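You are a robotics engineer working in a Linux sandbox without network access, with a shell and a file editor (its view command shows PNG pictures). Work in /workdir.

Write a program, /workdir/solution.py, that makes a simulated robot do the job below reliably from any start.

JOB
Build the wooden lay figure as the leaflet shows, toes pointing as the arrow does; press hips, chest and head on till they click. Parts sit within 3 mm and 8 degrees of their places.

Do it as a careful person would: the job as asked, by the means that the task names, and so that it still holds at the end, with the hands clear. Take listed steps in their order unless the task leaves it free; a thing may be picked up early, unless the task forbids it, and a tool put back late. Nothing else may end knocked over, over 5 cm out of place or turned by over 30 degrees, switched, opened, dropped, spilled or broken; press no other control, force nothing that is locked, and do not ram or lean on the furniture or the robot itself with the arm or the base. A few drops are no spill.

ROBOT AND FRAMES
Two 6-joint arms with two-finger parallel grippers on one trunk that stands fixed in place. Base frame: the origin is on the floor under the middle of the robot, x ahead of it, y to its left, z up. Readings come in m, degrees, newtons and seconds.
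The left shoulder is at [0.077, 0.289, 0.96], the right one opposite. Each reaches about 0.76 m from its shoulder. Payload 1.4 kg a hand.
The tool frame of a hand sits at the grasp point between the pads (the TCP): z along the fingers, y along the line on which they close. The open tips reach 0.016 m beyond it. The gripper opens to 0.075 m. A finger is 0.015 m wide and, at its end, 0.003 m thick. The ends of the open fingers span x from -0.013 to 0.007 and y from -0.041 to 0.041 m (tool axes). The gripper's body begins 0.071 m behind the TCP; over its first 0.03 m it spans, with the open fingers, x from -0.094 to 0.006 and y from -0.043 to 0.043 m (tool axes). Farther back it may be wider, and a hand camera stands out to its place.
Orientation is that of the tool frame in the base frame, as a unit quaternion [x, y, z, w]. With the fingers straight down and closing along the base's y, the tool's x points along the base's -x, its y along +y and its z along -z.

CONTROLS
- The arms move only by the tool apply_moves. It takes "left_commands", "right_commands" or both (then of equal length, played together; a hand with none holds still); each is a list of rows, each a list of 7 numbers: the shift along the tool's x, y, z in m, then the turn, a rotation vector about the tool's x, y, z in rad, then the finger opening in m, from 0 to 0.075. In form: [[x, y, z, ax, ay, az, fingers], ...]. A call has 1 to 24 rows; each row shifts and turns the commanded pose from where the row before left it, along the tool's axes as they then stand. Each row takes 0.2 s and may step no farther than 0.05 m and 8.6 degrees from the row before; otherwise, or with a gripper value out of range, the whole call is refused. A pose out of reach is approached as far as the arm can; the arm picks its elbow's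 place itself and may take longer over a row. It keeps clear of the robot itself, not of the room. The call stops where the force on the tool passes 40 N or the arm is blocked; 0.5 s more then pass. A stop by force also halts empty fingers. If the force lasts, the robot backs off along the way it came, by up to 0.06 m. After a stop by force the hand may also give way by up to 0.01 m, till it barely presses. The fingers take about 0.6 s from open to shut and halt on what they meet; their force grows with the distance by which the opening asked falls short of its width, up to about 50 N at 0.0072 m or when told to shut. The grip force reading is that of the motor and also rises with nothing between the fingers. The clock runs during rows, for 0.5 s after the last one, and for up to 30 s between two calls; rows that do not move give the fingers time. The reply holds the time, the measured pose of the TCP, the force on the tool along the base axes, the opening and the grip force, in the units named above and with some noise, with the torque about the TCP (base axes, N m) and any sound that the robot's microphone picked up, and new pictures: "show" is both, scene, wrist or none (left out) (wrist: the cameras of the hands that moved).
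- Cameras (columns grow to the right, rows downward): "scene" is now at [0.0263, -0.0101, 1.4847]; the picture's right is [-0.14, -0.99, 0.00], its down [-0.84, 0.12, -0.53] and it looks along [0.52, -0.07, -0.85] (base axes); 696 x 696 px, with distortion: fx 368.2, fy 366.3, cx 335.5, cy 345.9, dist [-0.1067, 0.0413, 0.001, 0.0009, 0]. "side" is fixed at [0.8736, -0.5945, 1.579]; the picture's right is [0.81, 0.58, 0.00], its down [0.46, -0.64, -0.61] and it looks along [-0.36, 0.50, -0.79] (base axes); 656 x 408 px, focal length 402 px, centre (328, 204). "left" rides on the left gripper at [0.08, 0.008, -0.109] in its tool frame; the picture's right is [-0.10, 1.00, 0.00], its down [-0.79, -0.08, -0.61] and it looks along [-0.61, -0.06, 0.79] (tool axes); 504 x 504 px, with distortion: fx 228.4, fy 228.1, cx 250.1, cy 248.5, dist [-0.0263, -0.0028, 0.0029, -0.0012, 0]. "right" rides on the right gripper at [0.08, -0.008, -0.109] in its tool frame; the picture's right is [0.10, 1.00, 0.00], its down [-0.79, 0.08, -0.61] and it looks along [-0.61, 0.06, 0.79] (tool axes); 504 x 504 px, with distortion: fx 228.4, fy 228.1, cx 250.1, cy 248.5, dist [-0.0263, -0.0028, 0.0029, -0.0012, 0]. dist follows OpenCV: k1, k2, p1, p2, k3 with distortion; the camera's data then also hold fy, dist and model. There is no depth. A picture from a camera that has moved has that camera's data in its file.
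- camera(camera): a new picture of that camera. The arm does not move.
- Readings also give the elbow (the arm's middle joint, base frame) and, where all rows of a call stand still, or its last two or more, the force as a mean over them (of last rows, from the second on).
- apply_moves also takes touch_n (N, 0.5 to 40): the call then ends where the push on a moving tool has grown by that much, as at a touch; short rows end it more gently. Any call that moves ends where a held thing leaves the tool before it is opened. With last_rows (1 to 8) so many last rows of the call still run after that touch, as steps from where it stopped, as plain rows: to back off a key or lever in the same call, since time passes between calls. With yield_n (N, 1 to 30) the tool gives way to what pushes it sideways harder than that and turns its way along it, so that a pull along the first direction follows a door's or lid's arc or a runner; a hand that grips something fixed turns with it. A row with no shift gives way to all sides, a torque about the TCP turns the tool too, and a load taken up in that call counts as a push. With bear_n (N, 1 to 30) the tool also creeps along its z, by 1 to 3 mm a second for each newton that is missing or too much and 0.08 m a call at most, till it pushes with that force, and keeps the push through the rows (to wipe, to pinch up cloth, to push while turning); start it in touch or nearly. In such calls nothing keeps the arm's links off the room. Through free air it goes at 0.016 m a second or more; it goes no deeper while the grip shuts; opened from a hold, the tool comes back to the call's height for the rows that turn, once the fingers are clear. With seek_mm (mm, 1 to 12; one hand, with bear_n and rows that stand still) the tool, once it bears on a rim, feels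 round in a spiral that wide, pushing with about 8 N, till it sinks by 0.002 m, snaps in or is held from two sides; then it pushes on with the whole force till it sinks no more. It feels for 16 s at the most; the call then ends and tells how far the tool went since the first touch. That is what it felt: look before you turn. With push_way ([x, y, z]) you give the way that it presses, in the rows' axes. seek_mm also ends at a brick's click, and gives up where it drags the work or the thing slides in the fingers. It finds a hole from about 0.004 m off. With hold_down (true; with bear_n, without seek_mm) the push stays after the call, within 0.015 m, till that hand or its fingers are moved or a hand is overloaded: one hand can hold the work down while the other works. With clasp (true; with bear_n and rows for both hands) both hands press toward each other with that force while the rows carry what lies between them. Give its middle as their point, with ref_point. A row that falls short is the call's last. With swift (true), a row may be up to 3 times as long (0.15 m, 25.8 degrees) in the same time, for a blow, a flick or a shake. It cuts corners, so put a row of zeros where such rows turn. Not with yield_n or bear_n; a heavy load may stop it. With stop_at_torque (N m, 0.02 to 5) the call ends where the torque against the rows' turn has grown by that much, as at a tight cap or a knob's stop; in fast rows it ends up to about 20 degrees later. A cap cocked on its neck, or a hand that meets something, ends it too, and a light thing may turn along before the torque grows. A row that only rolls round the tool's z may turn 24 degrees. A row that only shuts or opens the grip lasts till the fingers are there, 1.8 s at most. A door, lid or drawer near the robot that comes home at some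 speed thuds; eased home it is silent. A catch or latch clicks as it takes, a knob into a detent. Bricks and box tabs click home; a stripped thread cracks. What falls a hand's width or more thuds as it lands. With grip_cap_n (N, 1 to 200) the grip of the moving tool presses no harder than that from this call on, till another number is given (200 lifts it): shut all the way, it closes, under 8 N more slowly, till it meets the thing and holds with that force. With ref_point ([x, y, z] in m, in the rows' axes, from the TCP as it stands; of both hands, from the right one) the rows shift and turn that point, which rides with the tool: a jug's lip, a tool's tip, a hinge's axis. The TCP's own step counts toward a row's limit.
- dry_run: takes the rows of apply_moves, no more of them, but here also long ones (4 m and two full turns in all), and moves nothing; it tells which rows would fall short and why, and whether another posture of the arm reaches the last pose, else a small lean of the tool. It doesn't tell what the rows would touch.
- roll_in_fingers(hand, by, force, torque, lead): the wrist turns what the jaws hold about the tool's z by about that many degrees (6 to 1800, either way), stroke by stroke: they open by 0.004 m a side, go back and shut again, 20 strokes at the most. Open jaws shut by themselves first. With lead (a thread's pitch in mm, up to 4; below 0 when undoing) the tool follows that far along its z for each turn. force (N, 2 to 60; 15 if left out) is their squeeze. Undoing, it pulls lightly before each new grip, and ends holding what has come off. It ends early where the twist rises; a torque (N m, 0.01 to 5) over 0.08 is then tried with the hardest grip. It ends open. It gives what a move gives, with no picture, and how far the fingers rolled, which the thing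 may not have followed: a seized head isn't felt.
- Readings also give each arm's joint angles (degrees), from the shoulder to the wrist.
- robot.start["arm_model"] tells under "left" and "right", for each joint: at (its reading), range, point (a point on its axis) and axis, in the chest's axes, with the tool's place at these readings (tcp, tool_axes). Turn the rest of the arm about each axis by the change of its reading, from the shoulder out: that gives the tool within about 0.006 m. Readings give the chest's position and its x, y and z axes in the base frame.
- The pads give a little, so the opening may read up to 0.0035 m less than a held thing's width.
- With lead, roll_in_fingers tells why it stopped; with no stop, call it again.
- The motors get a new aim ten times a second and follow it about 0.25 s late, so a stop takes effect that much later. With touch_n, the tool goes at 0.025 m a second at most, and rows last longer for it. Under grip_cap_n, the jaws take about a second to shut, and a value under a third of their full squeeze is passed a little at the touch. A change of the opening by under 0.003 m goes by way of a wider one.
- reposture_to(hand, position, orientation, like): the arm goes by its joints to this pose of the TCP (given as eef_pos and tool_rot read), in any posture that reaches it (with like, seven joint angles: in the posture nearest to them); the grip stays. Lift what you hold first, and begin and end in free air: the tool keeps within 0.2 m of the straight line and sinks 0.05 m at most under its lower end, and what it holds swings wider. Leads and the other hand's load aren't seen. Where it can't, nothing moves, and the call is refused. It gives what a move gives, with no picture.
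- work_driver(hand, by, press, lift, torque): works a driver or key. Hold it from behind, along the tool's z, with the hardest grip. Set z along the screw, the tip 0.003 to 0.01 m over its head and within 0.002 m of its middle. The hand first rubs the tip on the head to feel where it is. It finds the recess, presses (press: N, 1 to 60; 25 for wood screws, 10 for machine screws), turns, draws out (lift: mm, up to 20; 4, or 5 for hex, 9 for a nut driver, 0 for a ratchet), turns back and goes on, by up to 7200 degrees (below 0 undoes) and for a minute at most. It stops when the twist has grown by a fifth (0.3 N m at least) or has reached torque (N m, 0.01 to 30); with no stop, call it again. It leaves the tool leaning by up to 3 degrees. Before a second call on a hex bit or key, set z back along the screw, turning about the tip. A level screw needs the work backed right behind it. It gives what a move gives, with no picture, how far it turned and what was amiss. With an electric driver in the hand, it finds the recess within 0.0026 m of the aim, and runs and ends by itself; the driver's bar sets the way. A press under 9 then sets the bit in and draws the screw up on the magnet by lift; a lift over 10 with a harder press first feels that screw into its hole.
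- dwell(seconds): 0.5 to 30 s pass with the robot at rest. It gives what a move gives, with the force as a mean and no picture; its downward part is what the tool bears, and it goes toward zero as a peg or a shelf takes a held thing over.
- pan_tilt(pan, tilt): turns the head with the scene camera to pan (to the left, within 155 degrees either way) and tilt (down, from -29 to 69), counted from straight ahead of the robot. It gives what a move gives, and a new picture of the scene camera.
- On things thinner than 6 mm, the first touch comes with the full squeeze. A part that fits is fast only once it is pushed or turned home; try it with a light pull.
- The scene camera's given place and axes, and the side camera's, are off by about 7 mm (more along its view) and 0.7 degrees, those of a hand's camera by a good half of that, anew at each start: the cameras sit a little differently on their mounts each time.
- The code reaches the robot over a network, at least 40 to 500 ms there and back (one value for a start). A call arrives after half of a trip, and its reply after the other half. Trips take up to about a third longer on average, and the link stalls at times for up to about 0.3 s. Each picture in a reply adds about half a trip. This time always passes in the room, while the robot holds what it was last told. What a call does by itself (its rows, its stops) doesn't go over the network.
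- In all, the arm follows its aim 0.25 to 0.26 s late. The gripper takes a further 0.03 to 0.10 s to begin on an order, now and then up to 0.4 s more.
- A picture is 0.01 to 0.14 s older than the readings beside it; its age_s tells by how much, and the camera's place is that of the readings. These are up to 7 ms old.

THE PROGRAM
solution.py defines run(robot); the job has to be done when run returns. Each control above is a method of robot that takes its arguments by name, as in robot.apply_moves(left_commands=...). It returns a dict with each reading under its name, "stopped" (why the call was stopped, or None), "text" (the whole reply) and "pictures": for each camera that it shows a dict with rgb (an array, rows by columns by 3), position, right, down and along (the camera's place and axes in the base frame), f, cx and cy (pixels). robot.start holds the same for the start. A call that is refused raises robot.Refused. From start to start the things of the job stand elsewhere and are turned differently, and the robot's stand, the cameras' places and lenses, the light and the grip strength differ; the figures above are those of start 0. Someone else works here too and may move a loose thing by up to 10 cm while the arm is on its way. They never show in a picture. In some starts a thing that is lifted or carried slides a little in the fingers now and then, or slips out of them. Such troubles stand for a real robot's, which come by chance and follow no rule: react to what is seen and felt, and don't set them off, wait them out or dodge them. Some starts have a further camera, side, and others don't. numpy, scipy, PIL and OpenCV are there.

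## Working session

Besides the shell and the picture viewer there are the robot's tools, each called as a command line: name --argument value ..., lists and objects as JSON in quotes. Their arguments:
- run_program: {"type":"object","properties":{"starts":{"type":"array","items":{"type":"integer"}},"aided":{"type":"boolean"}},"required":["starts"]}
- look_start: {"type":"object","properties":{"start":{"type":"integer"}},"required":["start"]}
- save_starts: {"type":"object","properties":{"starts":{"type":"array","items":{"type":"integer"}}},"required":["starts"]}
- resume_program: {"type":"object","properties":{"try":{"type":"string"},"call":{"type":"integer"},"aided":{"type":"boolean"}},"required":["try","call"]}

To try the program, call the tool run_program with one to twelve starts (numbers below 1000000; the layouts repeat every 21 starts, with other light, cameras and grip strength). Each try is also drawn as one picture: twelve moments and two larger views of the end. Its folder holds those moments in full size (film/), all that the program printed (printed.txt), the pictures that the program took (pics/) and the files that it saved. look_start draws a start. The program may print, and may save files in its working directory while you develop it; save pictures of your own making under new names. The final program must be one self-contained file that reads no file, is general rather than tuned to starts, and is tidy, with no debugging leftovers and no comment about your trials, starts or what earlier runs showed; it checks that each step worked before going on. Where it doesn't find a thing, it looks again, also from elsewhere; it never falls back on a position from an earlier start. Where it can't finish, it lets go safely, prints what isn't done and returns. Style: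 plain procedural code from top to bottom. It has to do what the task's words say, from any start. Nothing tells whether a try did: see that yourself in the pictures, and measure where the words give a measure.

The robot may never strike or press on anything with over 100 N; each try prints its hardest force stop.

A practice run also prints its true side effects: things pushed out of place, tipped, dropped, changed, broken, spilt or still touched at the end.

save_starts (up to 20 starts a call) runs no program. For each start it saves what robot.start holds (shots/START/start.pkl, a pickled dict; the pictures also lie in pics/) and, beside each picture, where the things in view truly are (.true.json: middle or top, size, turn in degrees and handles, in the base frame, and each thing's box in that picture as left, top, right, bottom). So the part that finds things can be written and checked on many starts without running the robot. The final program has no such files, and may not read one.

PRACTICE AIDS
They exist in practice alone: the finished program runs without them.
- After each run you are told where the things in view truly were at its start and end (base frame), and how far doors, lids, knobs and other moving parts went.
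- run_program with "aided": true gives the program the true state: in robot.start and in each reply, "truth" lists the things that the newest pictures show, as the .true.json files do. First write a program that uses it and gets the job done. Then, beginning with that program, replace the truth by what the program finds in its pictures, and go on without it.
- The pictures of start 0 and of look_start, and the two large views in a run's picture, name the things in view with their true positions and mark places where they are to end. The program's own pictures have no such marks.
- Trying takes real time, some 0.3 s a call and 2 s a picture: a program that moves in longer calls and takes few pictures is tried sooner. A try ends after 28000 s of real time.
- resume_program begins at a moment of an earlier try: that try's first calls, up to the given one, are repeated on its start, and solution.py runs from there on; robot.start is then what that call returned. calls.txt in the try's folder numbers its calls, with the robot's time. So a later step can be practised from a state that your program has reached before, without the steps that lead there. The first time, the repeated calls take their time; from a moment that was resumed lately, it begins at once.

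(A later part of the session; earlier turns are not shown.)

```bash
cd /workdir && cat src/40_filter.py src/50_measure.py
```

```text
# ---------------------------------------------------------------------------------------------------- the estimate
# The state holds each arm's joint offsets, joint plays and tool error, each camera's mount, and a small step
# for each thing, counted in the axes of what carries it: the room, a hand or another thing.

OFFSETS, PLAYS, TOOLS = {'left': 0, 'right': 24}, {'left': 6, 'right': 30}, {'left': 12, 'right': 36}
MOUNTS = {'left': 18, 'right': 42, 'scene': 48}
PLAY = np.array([.15, .15, .15, .25, .25, .25]) * DEG


def six(at):
    return slice(at, at + 6)


def spread(mm, degrees):
    return np.r_[np.ones(3) * mm * MM, np.ones(3) * degrees * DEG]


ARM_DOUBT = np.r_[np.array([1.2, 1.2, 1.2, 2.5, 2.5, 3]) * DEG, PLAY, spread(3, .3), spread(3.5, .5)]
ROBOT_DOUBT = np.r_[ARM_DOUBT, ARM_DOUBT, spread(7, .7)]


def start_estimate():
    world.x, world.P = np.zeros(len(ROBOT_DOUBT)), np.diag(ROBOT_DOUBT ** 2)
    world.things, world.mat = [new_thing(kind) for kind in KIT], new_thing('mat')
    world.stand = world.things[0]


def new_thing(kind):
    world.x, world.P = np.pad(world.x, (0, 6)), np.pad(world.P, (0, 6))
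    return Record(kind=kind, shape=SHAPES.get(kind), at=len(world.x) - 6, parent=None, T=np.eye(4), state='lost',
                  doubted=False, failures=[], removals=0, step=None)


def true_joints(hand, joints=None):
    return (joints or world.joints)[hand] + world.x[six(OFFSETS[hand])] + world.x[six(PLAYS[hand])]


def tool_error(hand):
    return nudged(np.eye(4), world.x[six(TOOLS[hand])])


def true_frames(hand, q):
    F = frames(hand, q)
    F[..., -1, :, :] = F[..., -1, :, :] @ tool_error(hand)
    return F


def solve(hand, T):
    """True joint angles that bring the true tool to these poses."""
    return joints_for(hand, T @ inverse(tool_error(hand)))


def pose(body, joints=None):
    """Pose of the room (None), a hand (its name), a thing or a seat."""
    if body is None:
        return np.eye(4)
    if isinstance(body, str):
        return true_frames(body, true_joints(body, joints))[-1]
    return pose(body.parent, joints) @ nudged(body.T, world.x[six(body.at)])


def carried(J, at, axes, origin):
    """Adds to a Jacobian the six states that shift and turn a body along given axes."""
    J[:, six(at)] = np.block([[axes, np.cross(origin, axes.T).T], [np.zeros((3, 3)), axes]])
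    return J


def jacobian(body, joints):
    """How the body's twist depends on the state."""
    if body is None or isinstance(body, str):
        J = np.zeros((6, len(world.x)))
        if body:
            F = frames(body, true_joints(body, joints))
            J[:, six(OFFSETS[body])] = J[:, six(PLAYS[body])] = joint_twists(F)
            carried(J, TOOLS[body], F[-1, :3, :3], F[-1, :3, 3])
        return J
    return carried(jacobian(body.parent, joints), body.at, pose(body.parent, joints)[:3, :3], pose(body, joints)[:3, 3])


def anchor(thing, state, parent, T, sigma, pivot=None):
    """Starts a thing's estimate afresh at the pose T."""
    thing.state, thing.parent, thing.T = state, parent, inverse(pose(parent)) @ T
    s = six(thing.at)
    world.x[s] = world.P[s] = world.P[:, s] = 0
    loosen(thing, sigma, pivot)


def free_turns(thing):
    """Leaves of a turn what a thing can do: a wooden hand keeps its spin between the pads, whatever its outline suggests."""
    axis = thing.T[:3, Z] * (thing.state == 'held' and thing.kind == 'hand')
    return np.eye(3) - np.outer(axis, axis)


def loosen(thing, sigma, pivot=None):
    """The thing may have shifted, and turned about a pivot, in the frame of what carries it."""
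    A = np.eye(6)
    if pivot is not None:
        A[:3, 3:] = np.cross(pivot - thing.T[:3, 3], np.eye(3)).T
    A[:, 3:] = A[:, 3:] @ free_turns(thing)
    world.P[six(thing.at), six(thing.at)] += A * sigma ** 2 @ A.T


def age_play(hand, travel):
    """What is known of an arm's play fades as its joints travel."""
    keep = np.exp(-norm(travel) / (25 * DEG)) * (.7 + .3 * np.exp(-abs(travel) / DEG))
    s = six(PLAYS[hand])
    world.x[s] *= keep
    world.P[s] *= keep[:, None]
    world.P[:, s] *= keep
    world.P[s, s] += np.diag((1 - keep ** 2) * PLAY ** 2)


def present():
    """The things whose places are known."""
    return [t for t in world.things if (world.stand if t.state == 'mounted' else t).state != 'lost']


def lost():
    return [t for t in world.things if t.state == 'lost']


def held(hand):
    return next((t for t in world.things if t.state == 'held' and t.parent == hand), None)


def part_of(thing, base):
    """Whether the thing is the base or, where that is a part of the trunk, rides on it."""
    return thing is base or base is not world.stand and thing.state == 'mounted' and part_of(thing.parent.parent, base)


def present_spheres(ignore=()):
    return np.vstack([NOTHING] + [moved(pose(t), t.shape.spheres) for t in present() if not any(t is i for i in ignore)])


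def place_camera(view):
    """Sets the view's camera pose, its Jacobian and the pieces that may hide things, from the state."""
    hand = view.camera if view.camera in HANDS else None
    carrier = pose(hand, view.joints)
    view.T = carrier @ nudged(world.mount[hand] if hand else view.given, world.x[six(MOUNTS[view.camera])])
    view.J = carried(jacobian(hand, view.joints), MOUNTS[view.camera], carrier[:3, :3], view.T[:3, 3])
    view.screens = [(np.eye(4), BEAM)] + [(pose(world.mat), LEAFLET)] * (world.mat.state != 'lost')
    for h in HANDS:
        F = true_frames(h, true_joints(h, view.joints))
        view.screens += [(F[-1], piece) for piece in hand_pieces(h, view.opening[h], h != hand)]
        view.screens += [(F[i], piece) for i, piece in ARM_PIECES if h != hand]


def fuse(views, sense, rounds):
    """Iterated Kalman update. sense(view, round) yields, piece by piece, what carries the piece, its points,
    the picture directions in which they were measured, the offsets found, their weights and the piece's common error."""
    start, identity = world.x.copy(), np.eye(len(world.x))
    for k in range(rounds):
        H, g = np.zeros_like(world.P), np.zeros_like(world.x)
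        for view in views:
            place_camera(view)
            for relative, points, normals, offsets, weights, common in sense(view, k):
                A = np.c_[pixel_rates(view, points, normals), offsets]
                B = np.c_[normals, np.ones(len(points))] * common
                AB = (A.T * weights) @ B
                M = (A.T * weights) @ A - AB @ np.linalg.solve((B.T * weights) @ B + np.eye(3), AB.T)
                H += relative.T @ M[:6, :6] @ relative
                g += relative.T @ M[:6, 6]
        gain = np.linalg.solve(identity + world.P @ H, world.P)
        world.x = start + gain @ (g + H @ (world.x - start))
    world.P = (gain + gain.T) / 2
    for view in views:
        place_camera(view)


# ---------------------------------------------------------------------------------------------------- pictures

LEAFLET = slab((0, 72, 260, -20, 412), (285, 170, 182, -20, 412))
FINGERTIP = np.array([(5.6, 0, 16), (5.6, 3, 16), (-5.3, 0, 16), (6, 0, 4), (6, 4.9, 4), (-9.3, 0, 12), (-16.5, 0, 4)]) * MM
FINGER_SIDE = np.r_[FINGER[0][0], FINGER[1][0]]
EDGE_COLOURS = np.array([[1, 1, 0], [0, -2, .3], [-1, 1, 0]])
EDGE_SHRINK = .4


def camera_pose(picture):
    T = shift(picture['position'])
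    T[:3, :3] = Rotation.from_matrix(np.array([picture['right'], picture['down'], picture['along']]).T).as_matrix()
    return T


def new_view(camera, picture):
    view = Record(camera=camera, rgb=np.ascontiguousarray(picture['rgb'], np.uint8), given=camera_pose(picture),
                  focal=np.array([picture['f'], picture.get('fy', picture['f'])]),
                  centre=np.array([picture['cx'], picture['cy']]), warp=np.array(picture.get('dist', np.zeros(5)), float),
                  joints=dict(world.joints), opening=dict(world.opening))
    place_camera(view)
    return view


def project(view, points):
    local = (points - view.T[:3, 3]) @ view.T[:3, :3]
    x, y = (local[:, :2] / np.maximum(local[:, 2:], 1e-3)).T
    k1, k2, p1, p2 = view.warp[:4]
    r2 = np.minimum(x * x + y * y, 3)
    g = 1 + k1 * r2 + k2 * r2 * r2
    bent = np.stack([x * g + 2 * p1 * x * y + p2 * (r2 + 2 * x * x), y * g + p1 * (r2 + 2 * y * y) + 2 * p2 * x * y], 1)
    return bent * view.focal + view.centre, local[:, 2]


def to_level(view, pixels, z):
    """Where the rays of these pixels meet a level plane, at 2 m at the farthest."""
    K = np.array([[view.focal[0], 0, view.centre[0]], [0, view.focal[1], view.centre[1]], [0, 0, 1]])
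    flat = cv2.undistortPoints(np.array(pixels, float).reshape(-1, 1, 2), K, view.warp)[:, 0]
    rays = unit(np.c_[flat, np.ones(len(flat))]) @ view.T[:3, :3].T
    drop = view.T[Z, 3] - z
    return view.T[:3, 3] + rays * (drop / np.maximum(-rays[:, Z], drop / 2))[:, None]


def pixel_rates(view, points, normals):
    """Pixels that each point travels along its normal for a twist of its body against the camera."""
    local = (points - view.T[:3, 3]) @ view.T[:3, :3]
    n = normals * view.focal / local[:, 2:]
    rate = np.c_[n, -(n * local[:, :2]).sum(1) / local[:, 2]] @ view.T[:3, :3].T
    return np.c_[rate, np.cross(points, rate)]


def sample(image, pixels):
    flat = pixels.reshape(-1, 2).astype(np.float32)
    rows = np.pad(flat, ((0, 1024 - len(flat) % 1024), (0, 0))).reshape(-1, 1024, 2)
    values = cv2.remap(image, rows, None, cv2.INTER_LINEAR, borderMode=cv2.BORDER_REPLICATE)
    return values.reshape(-1, *image.shape[2:])[:len(flat)].reshape(pixels.shape[:-1] + image.shape[2:]).astype(np.float32)


def in_picture(view, pixels, border=4):
    return ((pixels > border) & (pixels < np.array(view.rgb.shape[1::-1]) - 1 - border)).all(-1)


def screened(eye, points, screens, margin):
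    """Which points lie behind one of the convex pieces, seen from the eye."""
    out = np.zeros(len(points), bool)
    rays = (points - eye).T.astype(np.float32)
    for T, (_, planes) in screens:
        normals = planes[:, :3] @ T[:3, :3].T
        start = (normals @ (eye - T[:3, 3]) + planes[:, 3] - margin).astype(np.float32)
        rate = normals.astype(np.float32) @ rays
        facing = start > 0
        if facing.any():
            enter = (start[facing, None] / np.maximum(-rate[facing], 1e-9)).max(0)
            out |= (enter < 1) & (start[~facing, None] + np.minimum(enter, 1) * rate[~facing] <= 0).all(0)
    return out


def visible(view, points, margin=1.5 * MM):
    pixels, depth = project(view, points)
    ok = in_picture(view, pixels) & (depth > .02)
    ok[ok] = ~screened(view.T[:3, 3], points[ok], view.screens, margin)
    return ok


def mat_colours(view):
    points = apply(pose(world.mat), grid(np.arange(-.24, .05, .008), np.arange(-.38, .38, .008), [0]))
    return sample(view.rgb, project(view, points[visible(view, points, .01)])[0]) + 3


def balance(views):
    """Takes each camera's colour cast from the grey mat."""
    for camera in {v.camera for v in views}:
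        colours = np.vstack([mat_colours(v) for v in views if v.camera == camera])
        if len(colours) > 100:
            world.tint[camera] = np.median(colours[:, 1:2] / colours, axis=0)


def tones(view, blur=.7):
    """Logarithms of the red, green and blue of a picture, without its colour cast."""
    return np.log(cv2.GaussianBlur((view.rgb + np.float32(3)) * world.tint[view.camera].astype(np.float32), (0, 0), blur))


def classify(view):
    """Gives the view maps of how much each pixel looks like each of the materials."""
    r, g, b = cv2.split(tones(view))
    red, green, blue = cv2.split(cv2.GaussianBlur(view.rgb + np.float32(3), (0, 0), .7))
    overexposed = np.clip((np.minimum(g - b, np.log(green / blue)) - .07) / .12, 0, 1) * np.clip((red - 222) / 15, 0, 1)
    wood = np.maximum(np.clip((r - b - .14) / .22, 0, 1) * np.clip((r - g) / .06, 0, 1), overexposed)
    dark = np.clip((r - 2 * g + b + .1) / .11, 0, 1)
    grey = np.median(np.r_[np.log(mat_colours(view)[:, 1]), g[::50, ::50].ravel()])
    black = np.clip((np.float32(grey) - g - .15) / .35, 0, 1)
    maps = [wood * (1 - dark / 2), wood * (1 + dark) / 2, 1 - wood, black, np.clip((r - g + .14) / .09, 0, 1)]
    view.material = (255 * np.array(maps + [np.maximum(wood * dark, black)])).astype(np.uint8)
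    return view


def outline(view, points):
    """Evenly spaced points on the outline of a convex piece, or None if it is not in the picture."""
    pixels, depth = project(view, points)
    if depth.min() < .015 or not in_picture(view, pixels).any():
        return None
    a = cv2.convexHull(pixels.astype(np.float32), returnPoints=False)[:, 0]
    b = np.roll(a, -1)
    sides = pixels[b] - pixels[a]
    lengths = norm(sides) + 1e-9
    normals = sides[:, ::-1] * [1, -1] / lengths[:, None]
    ends = np.cumsum(lengths)
    count = int(np.clip(ends[-1] / 2.5, 10, 70))
    along = (np.arange(count) + .5) * ends[-1] / count
    k = np.searchsorted(ends, along)
    part = (ends[k] - along) / lengths[k]
    part = (part / depth[a[k]] / (part / depth[a[k]] + (1 - part) / depth[b[k]]))[:, None]
    rim = points[a[k]] * part + points[b[k]] * (1 - part)
    return Record(points=rim, pixels=project(view, rim)[0], normals=normals[k], hull=pixels[a],
                  lines=np.c_[normals, -(normals * pixels[a]).sum(1)])


def beyond(piece, pixels):
    """How many pixels outside an outline these pixels lie."""
    return (pixels @ piece.lines[:, :2].T + piece.lines[:, 2]).max(1)


def find_edges(view, pixels, normals, reach, material):
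    """Offsets along the normals at which the material ends, and which of them are plain to see."""
    t = np.arange(-2 * int(reach + 3.5), 2 * int(reach + 3.5) + 1) / 2
    spots = pixels[:, None] + normals[:, None] * t[:, None]
    colour = sample(view.rgb, spots) * world.tint[view.camera] @ EDGE_COLOURS
    made = sample(view.material[material], spots) / 255
    inside, outside = (made[:, :-12] + made[:, 2:-10]) / 2, (made[:, 10:-2] + made[:, 12:]) / 2
    contrast = (colour[:, 1:-11] + colour[:, 3:-9] - colour[:, 9:-3] - colour[:, 11:-1]) / 2
    slope = np.maximum(((colour[:, 5:-7] - colour[:, 7:-5]) * contrast).sum(2), 0)
    score = slope ** .35 * inside * np.maximum(inside - outside + .08, 0) * (1 - .4 * (t[6:-6] / (reach + 1)) ** 2)
    row, k = np.arange(len(pixels)), score.argmax(1)
    near = k[:, None] + np.arange(2, 11)
    step = colour[row[:, None], near - 1] - colour[row[:, None], near + 1]
    weight = np.maximum((step * contrast[row, k][:, None]).sum(2), 0) ** 2
    stark = norm(contrast[row, k]) > .4 * np.maximum(norm(colour[row, k + 2]), norm(colour[row, k + 10]))
    plain = (inside[row, k] > .5) & ((inside[row, k] - outside[row, k] > .2) | stark) & (norm(contrast[row, k]) > 8)
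    return (weight * t[near]).sum(1) / (weight.sum(1) + 1e-6) + EDGE_SHRINK, plain


def find_rod(view, pixels, normals, half_width, reach):
    """Offsets of the straight ridge that a rod makes near these pixels."""
    wing = int(round(2 * half_width + 3))
    n = int(2 * reach)
    t = np.arange(-n - wing, n + wing + 1) / 2
    spots = pixels[:, None, None] + normals[:, None, None] * t[:, None, None] \
        + (normals[:, ::-1] * [1, -1])[:, None, None] * np.arange(-3, 4, 1.5)[:, None]
    across = np.lib.stride_tricks.sliding_window_view(sample(view.rgb, spots).mean(2), 2 * wing + 1, axis=1)
    left, right = across[..., :1], across[..., -1:]
    core = max(wing - 4, 1)
    score = norm(np.moveaxis(across[..., wing - core:wing + core + 1] - (left + right) / 2, 2, 3)).mean(2) \
        - .6 * norm((left - right)[..., 0])
    row = np.arange(len(pixels))
    ends = grid(np.arange(2 * n + 1), np.arange(2 * n + 1))
    lines = np.round(np.linspace(ends[:, 0], ends[:, 1], len(pixels), axis=1)).astype(int)
    k = lines[(np.clip(score, 0, 40)[row, lines].mean(1) * (1 - .3 * (norm(ends - n) / (n + 1)) ** 2)).argmax()]
    ground = left + (right - left) * np.linspace(0, 1, 2 * wing + 1)
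    weight = norm(np.swapaxes((across - ground)[row, k], 1, 2))
    weight = np.minimum(weight, .7 * weight.max(1, keepdims=True)) ** 2
    return (k - n) / 2 + weight @ np.arange(-wing, wing + 1) / 2 / (weight.sum(1) + 1e-6), score[row, k] > 9


def features(view):
    """The outlines and rods that the view should show, each with the points that nothing hides."""
    found = []
    for thing in present():
        T = pose(thing, view.joints)
        for material, points in thing.shape.pieces:
            piece = outline(view, apply(T, points))
            if piece:
                piece.thing, piece.solid = thing, material != BARE
                piece.material = SOMBRE if material == DARK and thing.state == 'held' and thing.kind != 'stand' else material
                piece.ceiling = T[Z, 3] + thing.shape.height - MM if thing.kind == 'stand' else np.inf
                found.append(piece)
        for a, b, radius in thing.shape.rods:
            ends, depth = project(view, apply(T, np.array([a, b])))
            count = int(min(norm(ends[1] - ends[0]) / 8, 20))
            if count > 1 and depth.min() > .02:
                points = apply(T, np.linspace(a, b, 2 * count + 1)[1::2])
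                pixels = project(view, points)[0]
                found.append(Record(thing=thing, material=None, solid=False, points=points, pixels=pixels,
                                    normals=unit(np.gradient(pixels, axis=0))[:, ::-1] * [1, -1],
                                    half_width=radius * view.focal[0] / depth.mean()))
    if not found:
        return []
    points, pixels = np.vstack([f.points for f in found]), np.vstack([f.pixels for f in found])
    owner = np.repeat(np.arange(len(found)), [len(f.points) for f in found])
    clear, faint = visible(view, points), np.zeros(len(points), bool)
    for i, piece in enumerate(found):
        if piece.solid:
            near = clear & (owner != i) & ((pixels > piece.hull.min(0) - 3) & (pixels < piece.hull.max(0) + 3)).all(1)
            near[near] = beyond(piece, pixels[near]) < 2.5
            clear[near], faint[near] = points[near, Z] > piece.ceiling, True
        elif piece.material is None:
            near = clear & (owner != i) & np.array([f.material is None for f in found])[owner]
            across = ((pixels[near, None] - piece.pixels) * piece.normals).sum(2)
            clear[near] = ~((abs(across) < 2 * piece.half_width + 3) & (norm(pixels[near, None] - piece.pixels) < 12)).any(1)
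    for i, f in enumerate(found):
        f.points, f.pixels, f.normals, f.faint = (a[clear[owner == i]] for a in (f.points, f.pixels, f.normals, faint[owner == i]))
    return [f for f in found if len(f.points) > 2]


def fingertips(view):
    """The outlines of the camera's own fingertips if they are empty, and of the other hand's if they hold something."""
    found = []
    for hand in [h for h in HANDS if view.camera in HANDS and (h == view.camera) != bool(held(h))]:
        thing, tool = held(hand), pose(hand, view.joints)
        corners, root = (FINGER_SIDE, -.02) if thing else (FINGERTIP, .005)
        tips = [outline(view, apply(tool, (corners + [0, view.opening[hand] / 2, 0]) * [1, s, 1])) for s in (-1, 1)]
        load = thing and outline(view, apply(pose(thing, view.joints), thing.shape.points))
        for tip, twin in zip(tips, tips[::-1]) if all(tips) else ():
            keep = (apply(inverse(tool), tip.points)[:, Z] > root) & (beyond(twin, tip.pixels) > 0)
            keep &= (beyond(load, tip.pixels) > 2.5) & visible(view, tip.points, -.003) if load else True
            found.append(Record(thing=hand, material=BLACK, points=tip.points[keep], pixels=tip.pixels[keep],
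                                normals=tip.normals[keep]))
    return [f for f in found if len(f.points) > 2]


def mat_edges(view):
    """The back and side edges of the mat as the view should show them."""
    found = []
    for axis, s in (X, 1), (Y, 1), (Y, -1):
        T = pose(world.mat) @ turn(Z, heading(s * np.eye(2)[axis])) @ shift(MAT_SIZE[axis] / 2, 0, 0)
        side_shows = apply(inverse(T), view.T[:3, 3])[X] > 0
        points = apply(T, grid([0], np.linspace(-.48, .48, 40) * MAT_SIZE[1 - axis], [side_shows * (TABLE_TOP - MAT_TOP)]))
        points = points[visible(view, points, .01)]
        if len(points) > 4:
            pixels = project(view, points)[0]
            normals = unit(project(view, points + T[:3, Y] * MM)[0] - pixels)[:, ::-1] * [1, -1]
            normals *= np.sign(((project(view, points + T[:3, X] * MM)[0] - pixels) * normals).sum(1, keepdims=True))
            found.append(Record(thing=world.mat, material=GREY, points=points, pixels=pixels, normals=normals))
    return found


def fit_outlines(views, sources=(features, fingertips), rounds=5):
    """Updates the estimate from the views, and notes in each how much of every thing it showed and how well it fitted."""
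    def sense(view, k):
        view.shown, view.fitted = np.zeros((2, len(world.x)))
        for f in [f for source in sources for f in source(view)]:
            relative = jacobian(f.thing, view.joints) - view.J
            rates = pixel_rates(view, f.points, f.normals) @ relative
            doubt = np.sqrt(((rates @ world.P) * rates).sum(1).mean())
            reach = max(2., min(2.5 * doubt, max(14, .4 * np.ptp(f.pixels, axis=0).max())) * .6 ** k)
            if f.material is None:
                if reach > 4:
                    continue
                offsets, plain = find_rod(view, f.pixels, f.normals, f.half_width, reach)
            else:
                offsets, plain = find_edges(view, f.pixels, f.normals, reach, f.material)
            if f.material in (LIGHT, DARK, SOMBRE):
                view.shown[f.thing.at] += (plain | ~f.faint).sum()
                view.fitted[f.thing.at] += (plain & (abs(offsets) < 1.2)).sum()
            if plain.sum() > max(2, .25 * len(plain)):
                weights = plain / (1 + (3 * offsets / reach) ** 2) / (.2 * reach) ** 2 / np.sqrt(max(1, plain.sum() / 6))
                yield relative, f.points, f.normals, offsets, weights, np.array([.2, .2, .3 * (f.material is not None)])
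    fuse(views, sense, rounds)


def support(thing, views):
    """How many outline points of the thing and of what rides on it the views showed, and the share of them that fitted."""
    at = [t.at for t in world.things if part_of(t, thing)]
    shown = sum(v.shown[at].sum() for v in views)
    return shown, sum(v.fitted[at].sum() for v in views) / max(shown, 1)
```

```bash
cd /workdir && cat src/70_plan.py src/65_motion.py
```

```text
# ---------------------------------------------------------------------------------------------------- planning grips

PADS = np.array([(0, 0, 7), (1, 0, 10), (2, 0, 12.5), (4, 0, 16.5)]) * MM
TILTS = np.r_[np.arange(-180, 180, 15), 8, 22, 38, 49, 52, 55, 57.5, 62] * DEG
FINE_TILTS, ROLLS = np.r_[-180:180:4, 50:70:4, 51:60:2] * DEG, np.array([-45, -30, -18, -9, 0, 9, 18, 30, 45]) * DEG
SPARE, APPROACH, HOVER, ENGAGED, WELL_ENGAGED = .02, .055, .025, .012, .02
SLIDING = ('foot', 'upper arm', 'forearm', 'hand')
SNUG = np.array([0, 0, 0, 2 * MM])
GOOD_COST, REGRIP_COST, MAKESHIFT_COST, LYING_COST, ASKEW_COST, CROSSING_COST = 8, 2, 10, 20, 8, 20
STAND_PLACE, STAND_RADIUS = np.array([.42, 0, MAT_TOP]), .062


def leaflet_steps():
    """The seats in the leaflet's order, each fixed to its base. length is how far the rod or pin stands out beyond it.
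    Feet and arm parts slide down by themselves: led all the way, they would jam or lever the trunk off."""
    rigid = new_thing('seat').at

    def step(kind, base, seat, length, press=False):
        return Record(kind=kind, parent=next(t for t in world.things if t.kind == base), T=seat, at=rigid, length=length,
                      press=press, slides=kind in SLIDING, thing=None, presses=0, good=False, mends=0, failures=[])
    legs = [step(kind, 'stand', rod @ shift(0, 0, z), LEG_ROD_LENGTH - z)
            for kind, z in (('foot', 0), ('shin', .013), ('knee', .0622), ('thigh', .0762)) for rod in LEG_RODS]
    trunk = [step('hips', 'stand', shift(0, 0, .150), .013, True), step('waist', 'hips', shift(0, 0, .030), .026),
             step('chest', 'hips', shift(0, 0, .0437), .0123, True), step('head', 'chest', shift(0, 0, .0533), .011, True)]
    arms = [step(kind, 'chest', rod @ shift(0, 0, z), ARM_ROD_LENGTH - z)
            for kind, z in (('upper arm', .009), ('forearm', .051), ('hand', .086)) for rod in ARM_RODS]
    return legs + trunk + arms


def alike(shape):
    """The turns that leave a shape as it is."""
    turns = turn(Z, np.linspace(0, 2 * np.pi, shape.ways or 24, endpoint=False))
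    return np.r_[turns, turns @ shift(0, 0, shape.height) @ turn(X, np.pi)] if shape.flips else turns


def grips_of(thing, tight=False):
    """For each place to grip a thing: tool poses in its frame, by symmetry and by tilt, and their costs.
    tight: the grips for a thing that lies awkwardly, which leave less room, may be rolled, or go from end to end."""
    grips, shape = [], thing.shape
    places = [(*place, 0) for place in (*shape.grips, *shape.makeshifts)]
    if tight and shape.height < WIDEST - SPARE:
        places.append((shape.middle / MM, (0,), shape.height / MM, 90))
    tilts, rolls, spare, approach = (FINE_TILTS, ROLLS, .014, .03) if tight else (TILTS, [0], SPARE, APPROACH)
    for i, (point, azimuths, width, upturn) in enumerate(places):
        azimuths = azimuths or (range(0, 360 // shape.ways, 15) if shape.ways else [0])
        azimuth, roll, tilt, pad = grid(np.array(azimuths) * DEG, rolls, tilts, range(3 + tight)).T
        holds = alike(shape)[:, None] @ shift(np.array(point) * MM) @ turn(Z, azimuth) @ turn(X, roll + upturn * DEG) \
            @ aimed(0, tilt) @ shift(-PADS[pad.astype(int)])
        grips.append(Record(index=i, width=width * MM, opening=width * MM + spare, approach=approach, holds=holds,
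                            cost=.5 * pad ** 2 + 5 * abs(roll) + .1 * abs(point[Y]), makeshift=i >= len(shape.grips)))
    return grips


def worst_costs(hand, stations, opening, spheres):
    """The highest cost, by strain and tightness, met at a series of stations, each an array of tool poses.
    It is infinite where one is out of reach or touches something."""
    postures = np.zeros((len(stations),) + stations[0].shape[:-2] + (6,))
    strains, tightness = np.zeros((2,) + postures.shape[1:-1])
    for q, tools in zip(postures, stations):
        ok = np.isfinite(strains)
        q[ok] = solve(hand, tools[ok])
        strains[ok] = np.maximum(strains[ok], strain(hand, q[ok]))
    for q in postures:
        ok = np.isfinite(strains + tightness)
        if ok.any():
            gap = clearance(hand, q[ok], opening, spheres)
            tightness[ok] = np.maximum(tightness[ok], np.where(gap > LEAST_GAP, 2 * np.exp((LEAST_GAP - gap) / .005), np.inf))
    return strains + tightness


def pick_costs(hand, thing, T, tools, grip, ignore=()):
    """The costs of taking up, or of putting down, a thing that rests at T with these tool poses."""
    spheres = np.vstack([room_spheres([thing, *ignore]), moved(T, thing.shape.spheres) - [0, 0, 0, LEAST_GAP]])
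    tools = T @ tools
    stations = [tools, back(tools, grip.approach), back(tools, grip.approach / 2), shift(UP * .03) @ tools]
    return worst_costs(hand, stations, grip.opening, spheres)


def crossing(hand, step):
    """A cost for working on a rod that leans away from the arm."""
    return CROSSING_COST * (pose(step)[Y, Z] * SIDE[hand] < -.2)


def thread_costs(hand, thing, step, tools, width):
    """The costs of threading a thing held with these tool poses, and how far above its seat it has to be let go.
    The arm should be able to make up for a thing that sits askew."""
    seat, spheres, opening = pose(step), room_spheres([thing]) - SNUG, width + SPARE / 2
    engaged = 0 if step.press else max(step.length - (WELL_ENGAGED if step.slides else ENGAGED), 0)
    heights = np.linspace(step.length + HOVER, engaged, 4)
    cost = worst_costs(hand, [seat @ shift(0, 0, z) @ tools for z in heights], opening, spheres)
    drop, going = np.full(cost.shape, engaged, float), np.isfinite(cost)
    for z in np.array([100, 80, 60, 45, 35, 25, 15, 8, 2]) * MM:
        if z < engaged and not step.slides:
            going[going] = worst_costs(hand, [seat @ shift(0, 0, z) @ tools[going]], opening, spheres) < cost[going] + 2
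            drop[going] = z
    ok = np.isfinite(cost)
    freed = seat @ shift(drop[ok, None] * UP) @ tools[ok]
    cost[ok] = np.maximum(cost[ok], worst_costs(hand, [freed @ shift(0, 0, -z) for z in (.02, .04)], opening, spheres))
    lean = np.arccos(np.clip(-(seat @ tools)[..., Z, Z], -1, 1))
    cost += shunned(step, hand, tools) + step.press * (lean / (25 * DEG)) ** 2
    askew = seat @ shift(heights[[0, -1], None] * UP)[:, None] @ tools[ok]
    askew = np.array([askew @ shift(PADS[0]) @ turn(Y, angle * DEG) @ shift(-PADS[0]) for angle in (-4, 4)])
    cost[ok] += ASKEW_COST * np.isinf(strain(hand, solve(hand, askew))).any((0, 1))
    return cost + crossing(hand, step) + drop / .02 * (not step.slides), drop


def room_round(spots, spheres):
    return (norm(spots[:, None, :2] - spheres[:, :2]) - spheres[:, 3]).min(1)


def rest_poses(shape):
    """The orientations in which a thing may be let go: as it can rest, or leaning no more than it rights itself from."""
    lean = .6 * np.arctan2(shape.points[shape.points[:, Z] < MM, X].max(initial=0), shape.middle[Z])
    yaws = turn(Z, np.arange(12) * 30 * DEG)
    leaning = [laid_down(shape, yaws @ turn(Y, s * lean)) for s in ((1, -1) if shape.ways == 1 else (1,)) if lean > 15 * DEG]
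    return np.concatenate([resting_poses(shape, 8)] + leaning)


def settled(shape, T):
    """The pose in which a thing that is let go at T comes to rest."""
    if upright(T) or T[Z, Z] < .8:
        return T
    edge = min(apply(T, shape.points), key=lambda point: point[Z])
    righting = np.r_[0, 0, 0, unit(np.cross(T[:3, Z], UP)) * np.arccos(T[Z, Z])]
    T = nudged(shift(edge), righting) @ shift(-edge) @ T
    return shift(UP * (MAT_TOP - T[Z, 3])) @ T


def rest_cost(rest):
    return 4 * np.sqrt(max(1 - rest[Z, Z], 0))


def free_rests(thing, count, orientations=None):
    """Poses for a thing on the mat with room round them, spread over where the hands work best."""
    if orientations is None:
        orientations = resting_poses(thing.shape, 1) if upright(pose(thing)) else rest_poses(thing.shape)
    spots = grid(np.arange(.32, .62, .02), np.arange(-.4, .41, .02), [MAT_TOP])
    radius = norm(thing.shape.points - thing.shape.middle).max() + .008
    spheres = np.vstack([room_spheres([thing]), chain(STAND_PLACE, STAND_PLACE + [.05, 0, 0], STAND_RADIUS + .015, .02),
                         moved(pose(world.mat), chain((.09, 0, 0), (.09, .4, 0), .04, .02))])
    room = room_round(spots, spheres) - radius
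    wishes = np.array([(.38, -.2), (.38, .2), (.44, -.3), (.44, .3), (.54, -.14), (.54, .14)])[:count]
    wishes += world.random.normal(size=wishes.shape) * .01
    cost = np.where(on_mat(spots, -min(radius, .04) - .025) & (room > .008), .3 * np.exp(-room / .025), np.inf)
    rests = [shift(spots[(cost + norm(spots[:, :2] - wish)).argmin()]) @ T for wish in wishes if np.isfinite(cost.min())
             for T in orientations]
    return [rest for rest in rests if sphere_gap(moved(rest, thing.shape.spheres), spheres) > .01]


def new_move(cost, hand, grip, hold, rest=None):
    return Record(cost=cost, hand=hand, width=grip.width, opening=grip.opening, approach=grip.approach, hold=hold, rest=rest)


def cheapest(moves):
    return min(moves, key=lambda move: move.cost, default=Record(cost=np.inf))


def take_costs(hand, thing, grip):
    return pick_costs(hand, thing, pose(thing), grip.holds, grip) + shunned(thing, hand, grip.holds)


def best_move(ways, takes, puts, rest=None):
    """The cheapest of the hands and grips, given the costs of taking and of putting for each of them."""
    moves = []
    for (hand, grip), take, put in zip(ways, takes, puts):
        cost = take.min(0) + put + grip.cost
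        k = cost.argmin()
        moves.append(new_move(cost[k], hand, grip, grip.holds[take[:, k].argmin(), k], rest))
    return cheapest(moves)


def plan_move(thing, put_costs):
    """How to take a thing to its goal, if need be by way of rests from which it can be gripped better.
    A thing that lies is first stood up if it can be, as only then its axis is known well."""
    ways = [(hand, grip) for grip in grips_of(thing) for hand in HANDS]
    takes, puts = [take_costs(hand, thing, grip) for hand, grip in ways], [put_costs(hand, grip) for hand, grip in ways]
    onward = [put + LYING_COST for put in puts]
    moves = [best_move(ways, takes, puts if upright(pose(thing)) else onward)]
    if moves[0].cost > GOOD_COST and any(np.isfinite(take).any() for take in takes):
        for rest in sorted(free_rests(thing, 4), key=rest_cost):
            after = settled(thing.shape, rest)
            if not upright(after) and cheapest(moves).cost < LYING_COST:
                break
            drops = [pick_costs(hand, thing, rest, grip.holds, grip) for hand, grip in ways]
            there = drops if after is rest else [pick_costs(hand, thing, after, grip.holds, grip) for hand, grip in ways]
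            further = best_move(ways, there, puts if upright(after) else onward).cost + REGRIP_COST + rest_cost(rest)
            lays = [drop.min(0) + further for drop in drops]
            moves.append(best_move(ways, takes, lays, rest))
            if upright(after):
                onward = [np.minimum(a, b) for a, b in zip(onward, lays)]
    return cheapest(moves)


def plan_shift(thing, rests, tight=False):
    """How to take a thing to any of the rests."""
    moves = []
    for hand, grip in [(hand, grip) for grip in grips_of(thing, tight) for hand in HANDS]:
        take = take_costs(hand, thing, grip) + grip.cost
        usable = [k for k in np.argsort(take.min(0))[:150] if np.isfinite(take[:, k].min())]
        take, holds = take[:, usable], grip.holds[:, usable]
        for rest in rests if usable else ():
            cost = take.min(0) + pick_costs(hand, thing, rest, holds, grip).min(0) + rest_cost(rest)
            k = cost.argmin()
            moves.append(new_move(cost[k], hand, grip, holds[take[:, k].argmin(), k], rest))
    return cheapest(moves)


def shunned(thing, hand, tools):
    """A cost for tool poses like those that have failed on this thing or seat."""
    cost = np.zeros(tools.shape[:-2])
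    for failed_hand, failed in thing.failures:
        cost += 5 * (failed_hand == hand) * np.exp(-norm((pose(thing) @ tools - failed)[..., :3, Z]) / .4)
    return cost


def plan_step(steps):
    """The best next move for the open steps of one kind; with two alike, the other is kept in mind."""
    things = [t for t in world.things if t.kind == steps[0].kind and t.state == 'loose']
    known = {}

    def put_costs(j, hand, grip):
        if (j, hand, grip.index) not in known:
            known[j, hand, grip.index] = thread_costs(hand, things[0], steps[j], grip.holds, grip.width)[0].min(0)
        return known[j, hand, grip.index] + MAKESHIFT_COST * grip.makeshift
    moves = [[plan_move(t, partial(put_costs, j)) for j in range(len(steps))] for t in things]
    costs = np.minimum([[move.cost for move in row] for row in moves], 100)
    pairs = costs[::-1, ::-1] if costs.shape == (2, 2) else 0
    i, j = np.unravel_index((1.01 * costs + pairs).argmin(), costs.shape)
    return things[i], steps[j], moves[i][j]


# ---------------------------------------------------------------------------------------------------- moving

USUAL_SAG = np.array([0, .2, .1, 0, 0, 0]) * DEG
MOST_LAG, STRETCH = 9.7 * DEG, np.array([0, 0, 3, 0, 0, 0]) * DEG


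def read_pose(reply, hand):
    T = shift(reply[hand + '_eef_pos'])
    T[:3, :3] = Rotation.from_quat(reply[hand + '_tool_rot']).as_matrix()
    return T


def note(reply):
    """Takes a reply's readings into the estimate."""
    for hand in HANDS:
        q = joints_for(hand, read_pose(reply, hand))
        travelled = q - world.joints.get(hand, q)
        age_play(hand, travelled)
        world.sag[hand] = USUAL_SAG + (world.sag[hand] - USUAL_SAG) * np.exp(-norm(travelled) / (40 * DEG))
        world.joints[hand], world.opening[hand] = q, reply[hand + '_opening']
    world.sounds += re.findall('snap|click|pop', str(reply.get('heard')))
    world.reply = reply
    return reply


def take_command(hand):
    """Makes the pose at which the tool stands its commanded pose."""
    reply = world.reply
    world.aim[hand], world.sent[hand], world.sag[hand] = world.joints[hand], read_pose(reply, hand), USUAL_SAG
    try:
        note(world.robot.reposture_to(hand=hand, position=reply[hand + '_eef_pos'], orientation=reply[hand + '_tool_rot'],
                                      like=reply[hand + '_joint angles']))
    except world.robot.Refused:
        pass


def command(hand, q, push=None):
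    """What to ask of the soft joints for the true posture q, with the tool pushing with the given force."""
    F = frames(hand, q)
    twists = joint_twists(F)
    push = world.push[hand] if push is None else push
    give = (push @ twists[:3] + np.cross(F[-1, :3, 3], push) @ twists[3:]) / STIFFNESS
    give /= max(1, abs(give).max() / MOST_LAG)
    return q - world.x[six(OFFSETS[hand])] - world.x[six(PLAYS[hand])] - world.sag[hand] + give


def rows_to(hand, tools):
    """Rows that lead the commanded pose through these poses; the robot counts in steps of 0.1 mm."""
    rows = []
    for tool in tools:
        step = np.round(difference(inverse(world.sent[hand]) @ tool, np.eye(4)), 4)
        world.sent[hand] = world.sent[hand] @ nudged(np.eye(4), step)
        rows.append([*step.tolist(), world.grip[hand]])
    return rows


def mount(thing, step, height=0.):
    anchor(thing, 'mounted', step, pose(step) @ shift(UP * height), spread([.3, .3, 1], [.7, .7, 4 * (thing.shape.ways > 0)]))
    step.thing, step.good, thing.step = thing, False, None


def note_fall(thing):
    """A thing has left the fingers: it is taken to be on its rod or on the table below, till a look tells."""
    world.push[thing.parent], thing.doubted = np.zeros(3), True
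    if thing.step:
        mount(thing, thing.step)
    else:
        set_loose(thing, shift(UP * (MAT_TOP - pose(thing)[Z, 3])) @ pose(thing), 5, 5)


def send(rows, **options):
    """Plays rows for one or both hands. After a stop, their commands start anew from where they stand."""
    try:
        reply = note(world.robot.apply_moves(**{hand + '_commands': rows[hand] for hand in rows}, **options))
    except world.robot.Refused as refusal:
        for hand in rows:
            take_command(hand)
        raise Setback(refusal)
    trouble = reply['stopped']
    for hand in HANDS:
        thing = held(hand)
        if reply['stopped'] and hand in rows:
            world.aim[hand], world.sent[hand] = world.joints[hand], read_pose(reply, hand)
        if thing and not world.grip[hand] and (world.opening[hand] < max(thing.move.width - .008, .001) or 'left the tool' in str(trouble)):
            note_fall(thing)
            trouble = f'the {thing.kind} slipped out of the fingers'
    if trouble:
        raise Setback(trouble)
    return reply


def play(hand, commands, opening=None, **options):
    """Leads the arm's command through these joint angles, as far as it can go; each takes as many rows as it needs."""
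    world.grip[hand] = world.grip[hand] if opening is None else float(np.clip(opening, 0, WIDEST))
    path = [world.aim[hand]]
    for q in np.clip(commands, LOWEST + .3 * DEG - STRETCH, HIGHEST - .3 * DEG):
        tools = frames(hand, np.linspace(path[-1], q, 9))[:, -1]
        steps = np.array([difference(a, b) for a, b in zip(tools[1:], tools)])
        count = int(8 * max(norm(steps[:, :3]).max() / .045, norm(steps[:, 3:]).max() / (8 * DEG))) + 1
        path += list(np.linspace(path[-1], q, count + 1)[1:])
    for i in range(1, len(path), 24):
        some = np.array(path[i:i + 24])
        world.aim[hand] = some[-1]
        if 'out of reach' in send({hand: rows_to(hand, frames(hand, some)[:, -1])}, **options)['text']:
            return take_command(hand)


def set_fingers(hand, opening, **options):
    play(hand, [world.aim[hand]], opening, **options)


def travel(hand, goal, opening=None):
    """Takes the arm to a posture by a free way."""
    if held(hand) or opening and clearance(hand, true_joints(hand)[None], opening, room_spheres())[0] < 2 * LEAST_GAP:
        opening = None
    way = route(hand, goal, opening or world.opening[hand])
    play(hand, [world.aim[hand]] + [command(hand, q) for q in np.repeat(way, 2, axis=0)[:-1]], opening)
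    if norm(difference(pose(hand), true_frames(hand, goal)[-1]) / spread(25, 10)) > 1:
        take_command(hand)
        raise Setback(f'the {hand} arm did not arrive')


def glide(hand, tool, learn=0., push=None, pace=1.):
    """Moves the tool straight to a pose, so smoothly that the joints trail their commands evenly.
    The share learn of what they trail by is asked for on top from then on. Returns how far off the tool ends."""
    goal = solve(hand, tool)
    start, end = frames(hand, np.array([world.aim[hand], command(hand, goal, push)]))[:, -1]
    change = difference(end, start)
    t = np.linspace(0, 1, int(2 * np.sqrt(max(norm(change[:3]), .1 * norm(change[3:])) / MM) / pace) + 4)[1:]
    play(hand, joints_for(hand, np.array([nudged(start, change * s) for s in t * t * (3 - 2 * t)])))
    world.sag[hand] = np.clip(world.sag[hand] + learn * (true_joints(hand) - goal), -3 * DEG, 3 * DEG)
    return (inverse(tool) @ pose(hand))[:3, 3]


def relax(hand):
    """Takes away most of what the tool pushes with; the rest keeps it from pulling."""
    play(hand, np.linspace(world.aim[hand], command(hand, true_joints(hand)), 6)[1:-1])


def back(tool, distance):
    """A tool pose drawn back along its fingers."""
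    return tool @ shift(0, 0, -distance)


def go_home(*hands):
    """Takes the arms out of the way; the other arm goes first if it bars the way."""
    for hand in hands:
        if sweep_length(true_joints(hand), HOME[hand]) > .04:
            try:
                travel(hand, HOME[hand], WIDEST)
            except NoWay:
                for mover in OTHER[hand], hand:
                    travel(mover, HOME[mover], WIDEST)


def look(*cameras):
    """New views from the scene camera or from the given hands, with the arms at rest."""
    rows = {h: [[0.] * 6 + [world.grip[h]]] for h in HANDS if h in cameras or 'scene' in cameras}
    reply = send(rows, show='scene' if 'scene' in cameras else 'wrist')
    return [classify(new_view(camera, reply['pictures'][camera])) for camera in cameras]


def behind(eye, points, spheres):
    """Whether any of the spheres stands between the eye and one of the points."""
    rays, offsets = unit(points - eye), spheres[:, :3] - eye
    along = np.clip(rays @ offsets.T, 0, norm(points - eye)[:, None] - .01)
    return (norm(offsets - along[..., None] * rays[:, None]) < spheres[:, 3]).any()


def viewpoint(hand, probes, preference, spheres, screens=(), hiders=NOTHING):
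    """The posture that shows the probes to the hand's camera; preference(directions, distances) is a further cost."""
    target, screens = probes.mean(0), [(pose(world.mat), LEAFLET), *screens]
    swing, tilt, below, distance = grid(np.arange(-90, 91, 15) * DEG, np.arange(-15, 76, 10) * DEG,
                                        np.array([8, 20, 30]) * DEG, [.14, .18, .22, .28, .35, .45]).T
    tools = aimed(heading(target - SHOULDER[hand]) + swing, tilt)
    directions = (tools @ turn(Y, -below))[:, :3, Z]
    eyes = target - directions * distance[:, None]
    q = solve(hand, shift(eyes) @ tools @ shift(-LENS[hand]))
    cost = strain(hand, q) + preference(directions, distance) + (30 * DEG - below)
    order = np.argsort(cost)[:np.isfinite(cost).sum()]
    for some in np.array_split(order, len(order) // 60 + 1):
        for i in some[clearance(hand, q[some], WIDEST, spheres) > TRAVEL_GAP] if len(some) else ():
            if not screened(eyes[i], probes, screens, .004).any() and not behind(eyes[i], probes, hiders):
                return q[i]
    raise NoWay(f'the {hand} hand has no place to look from')
```

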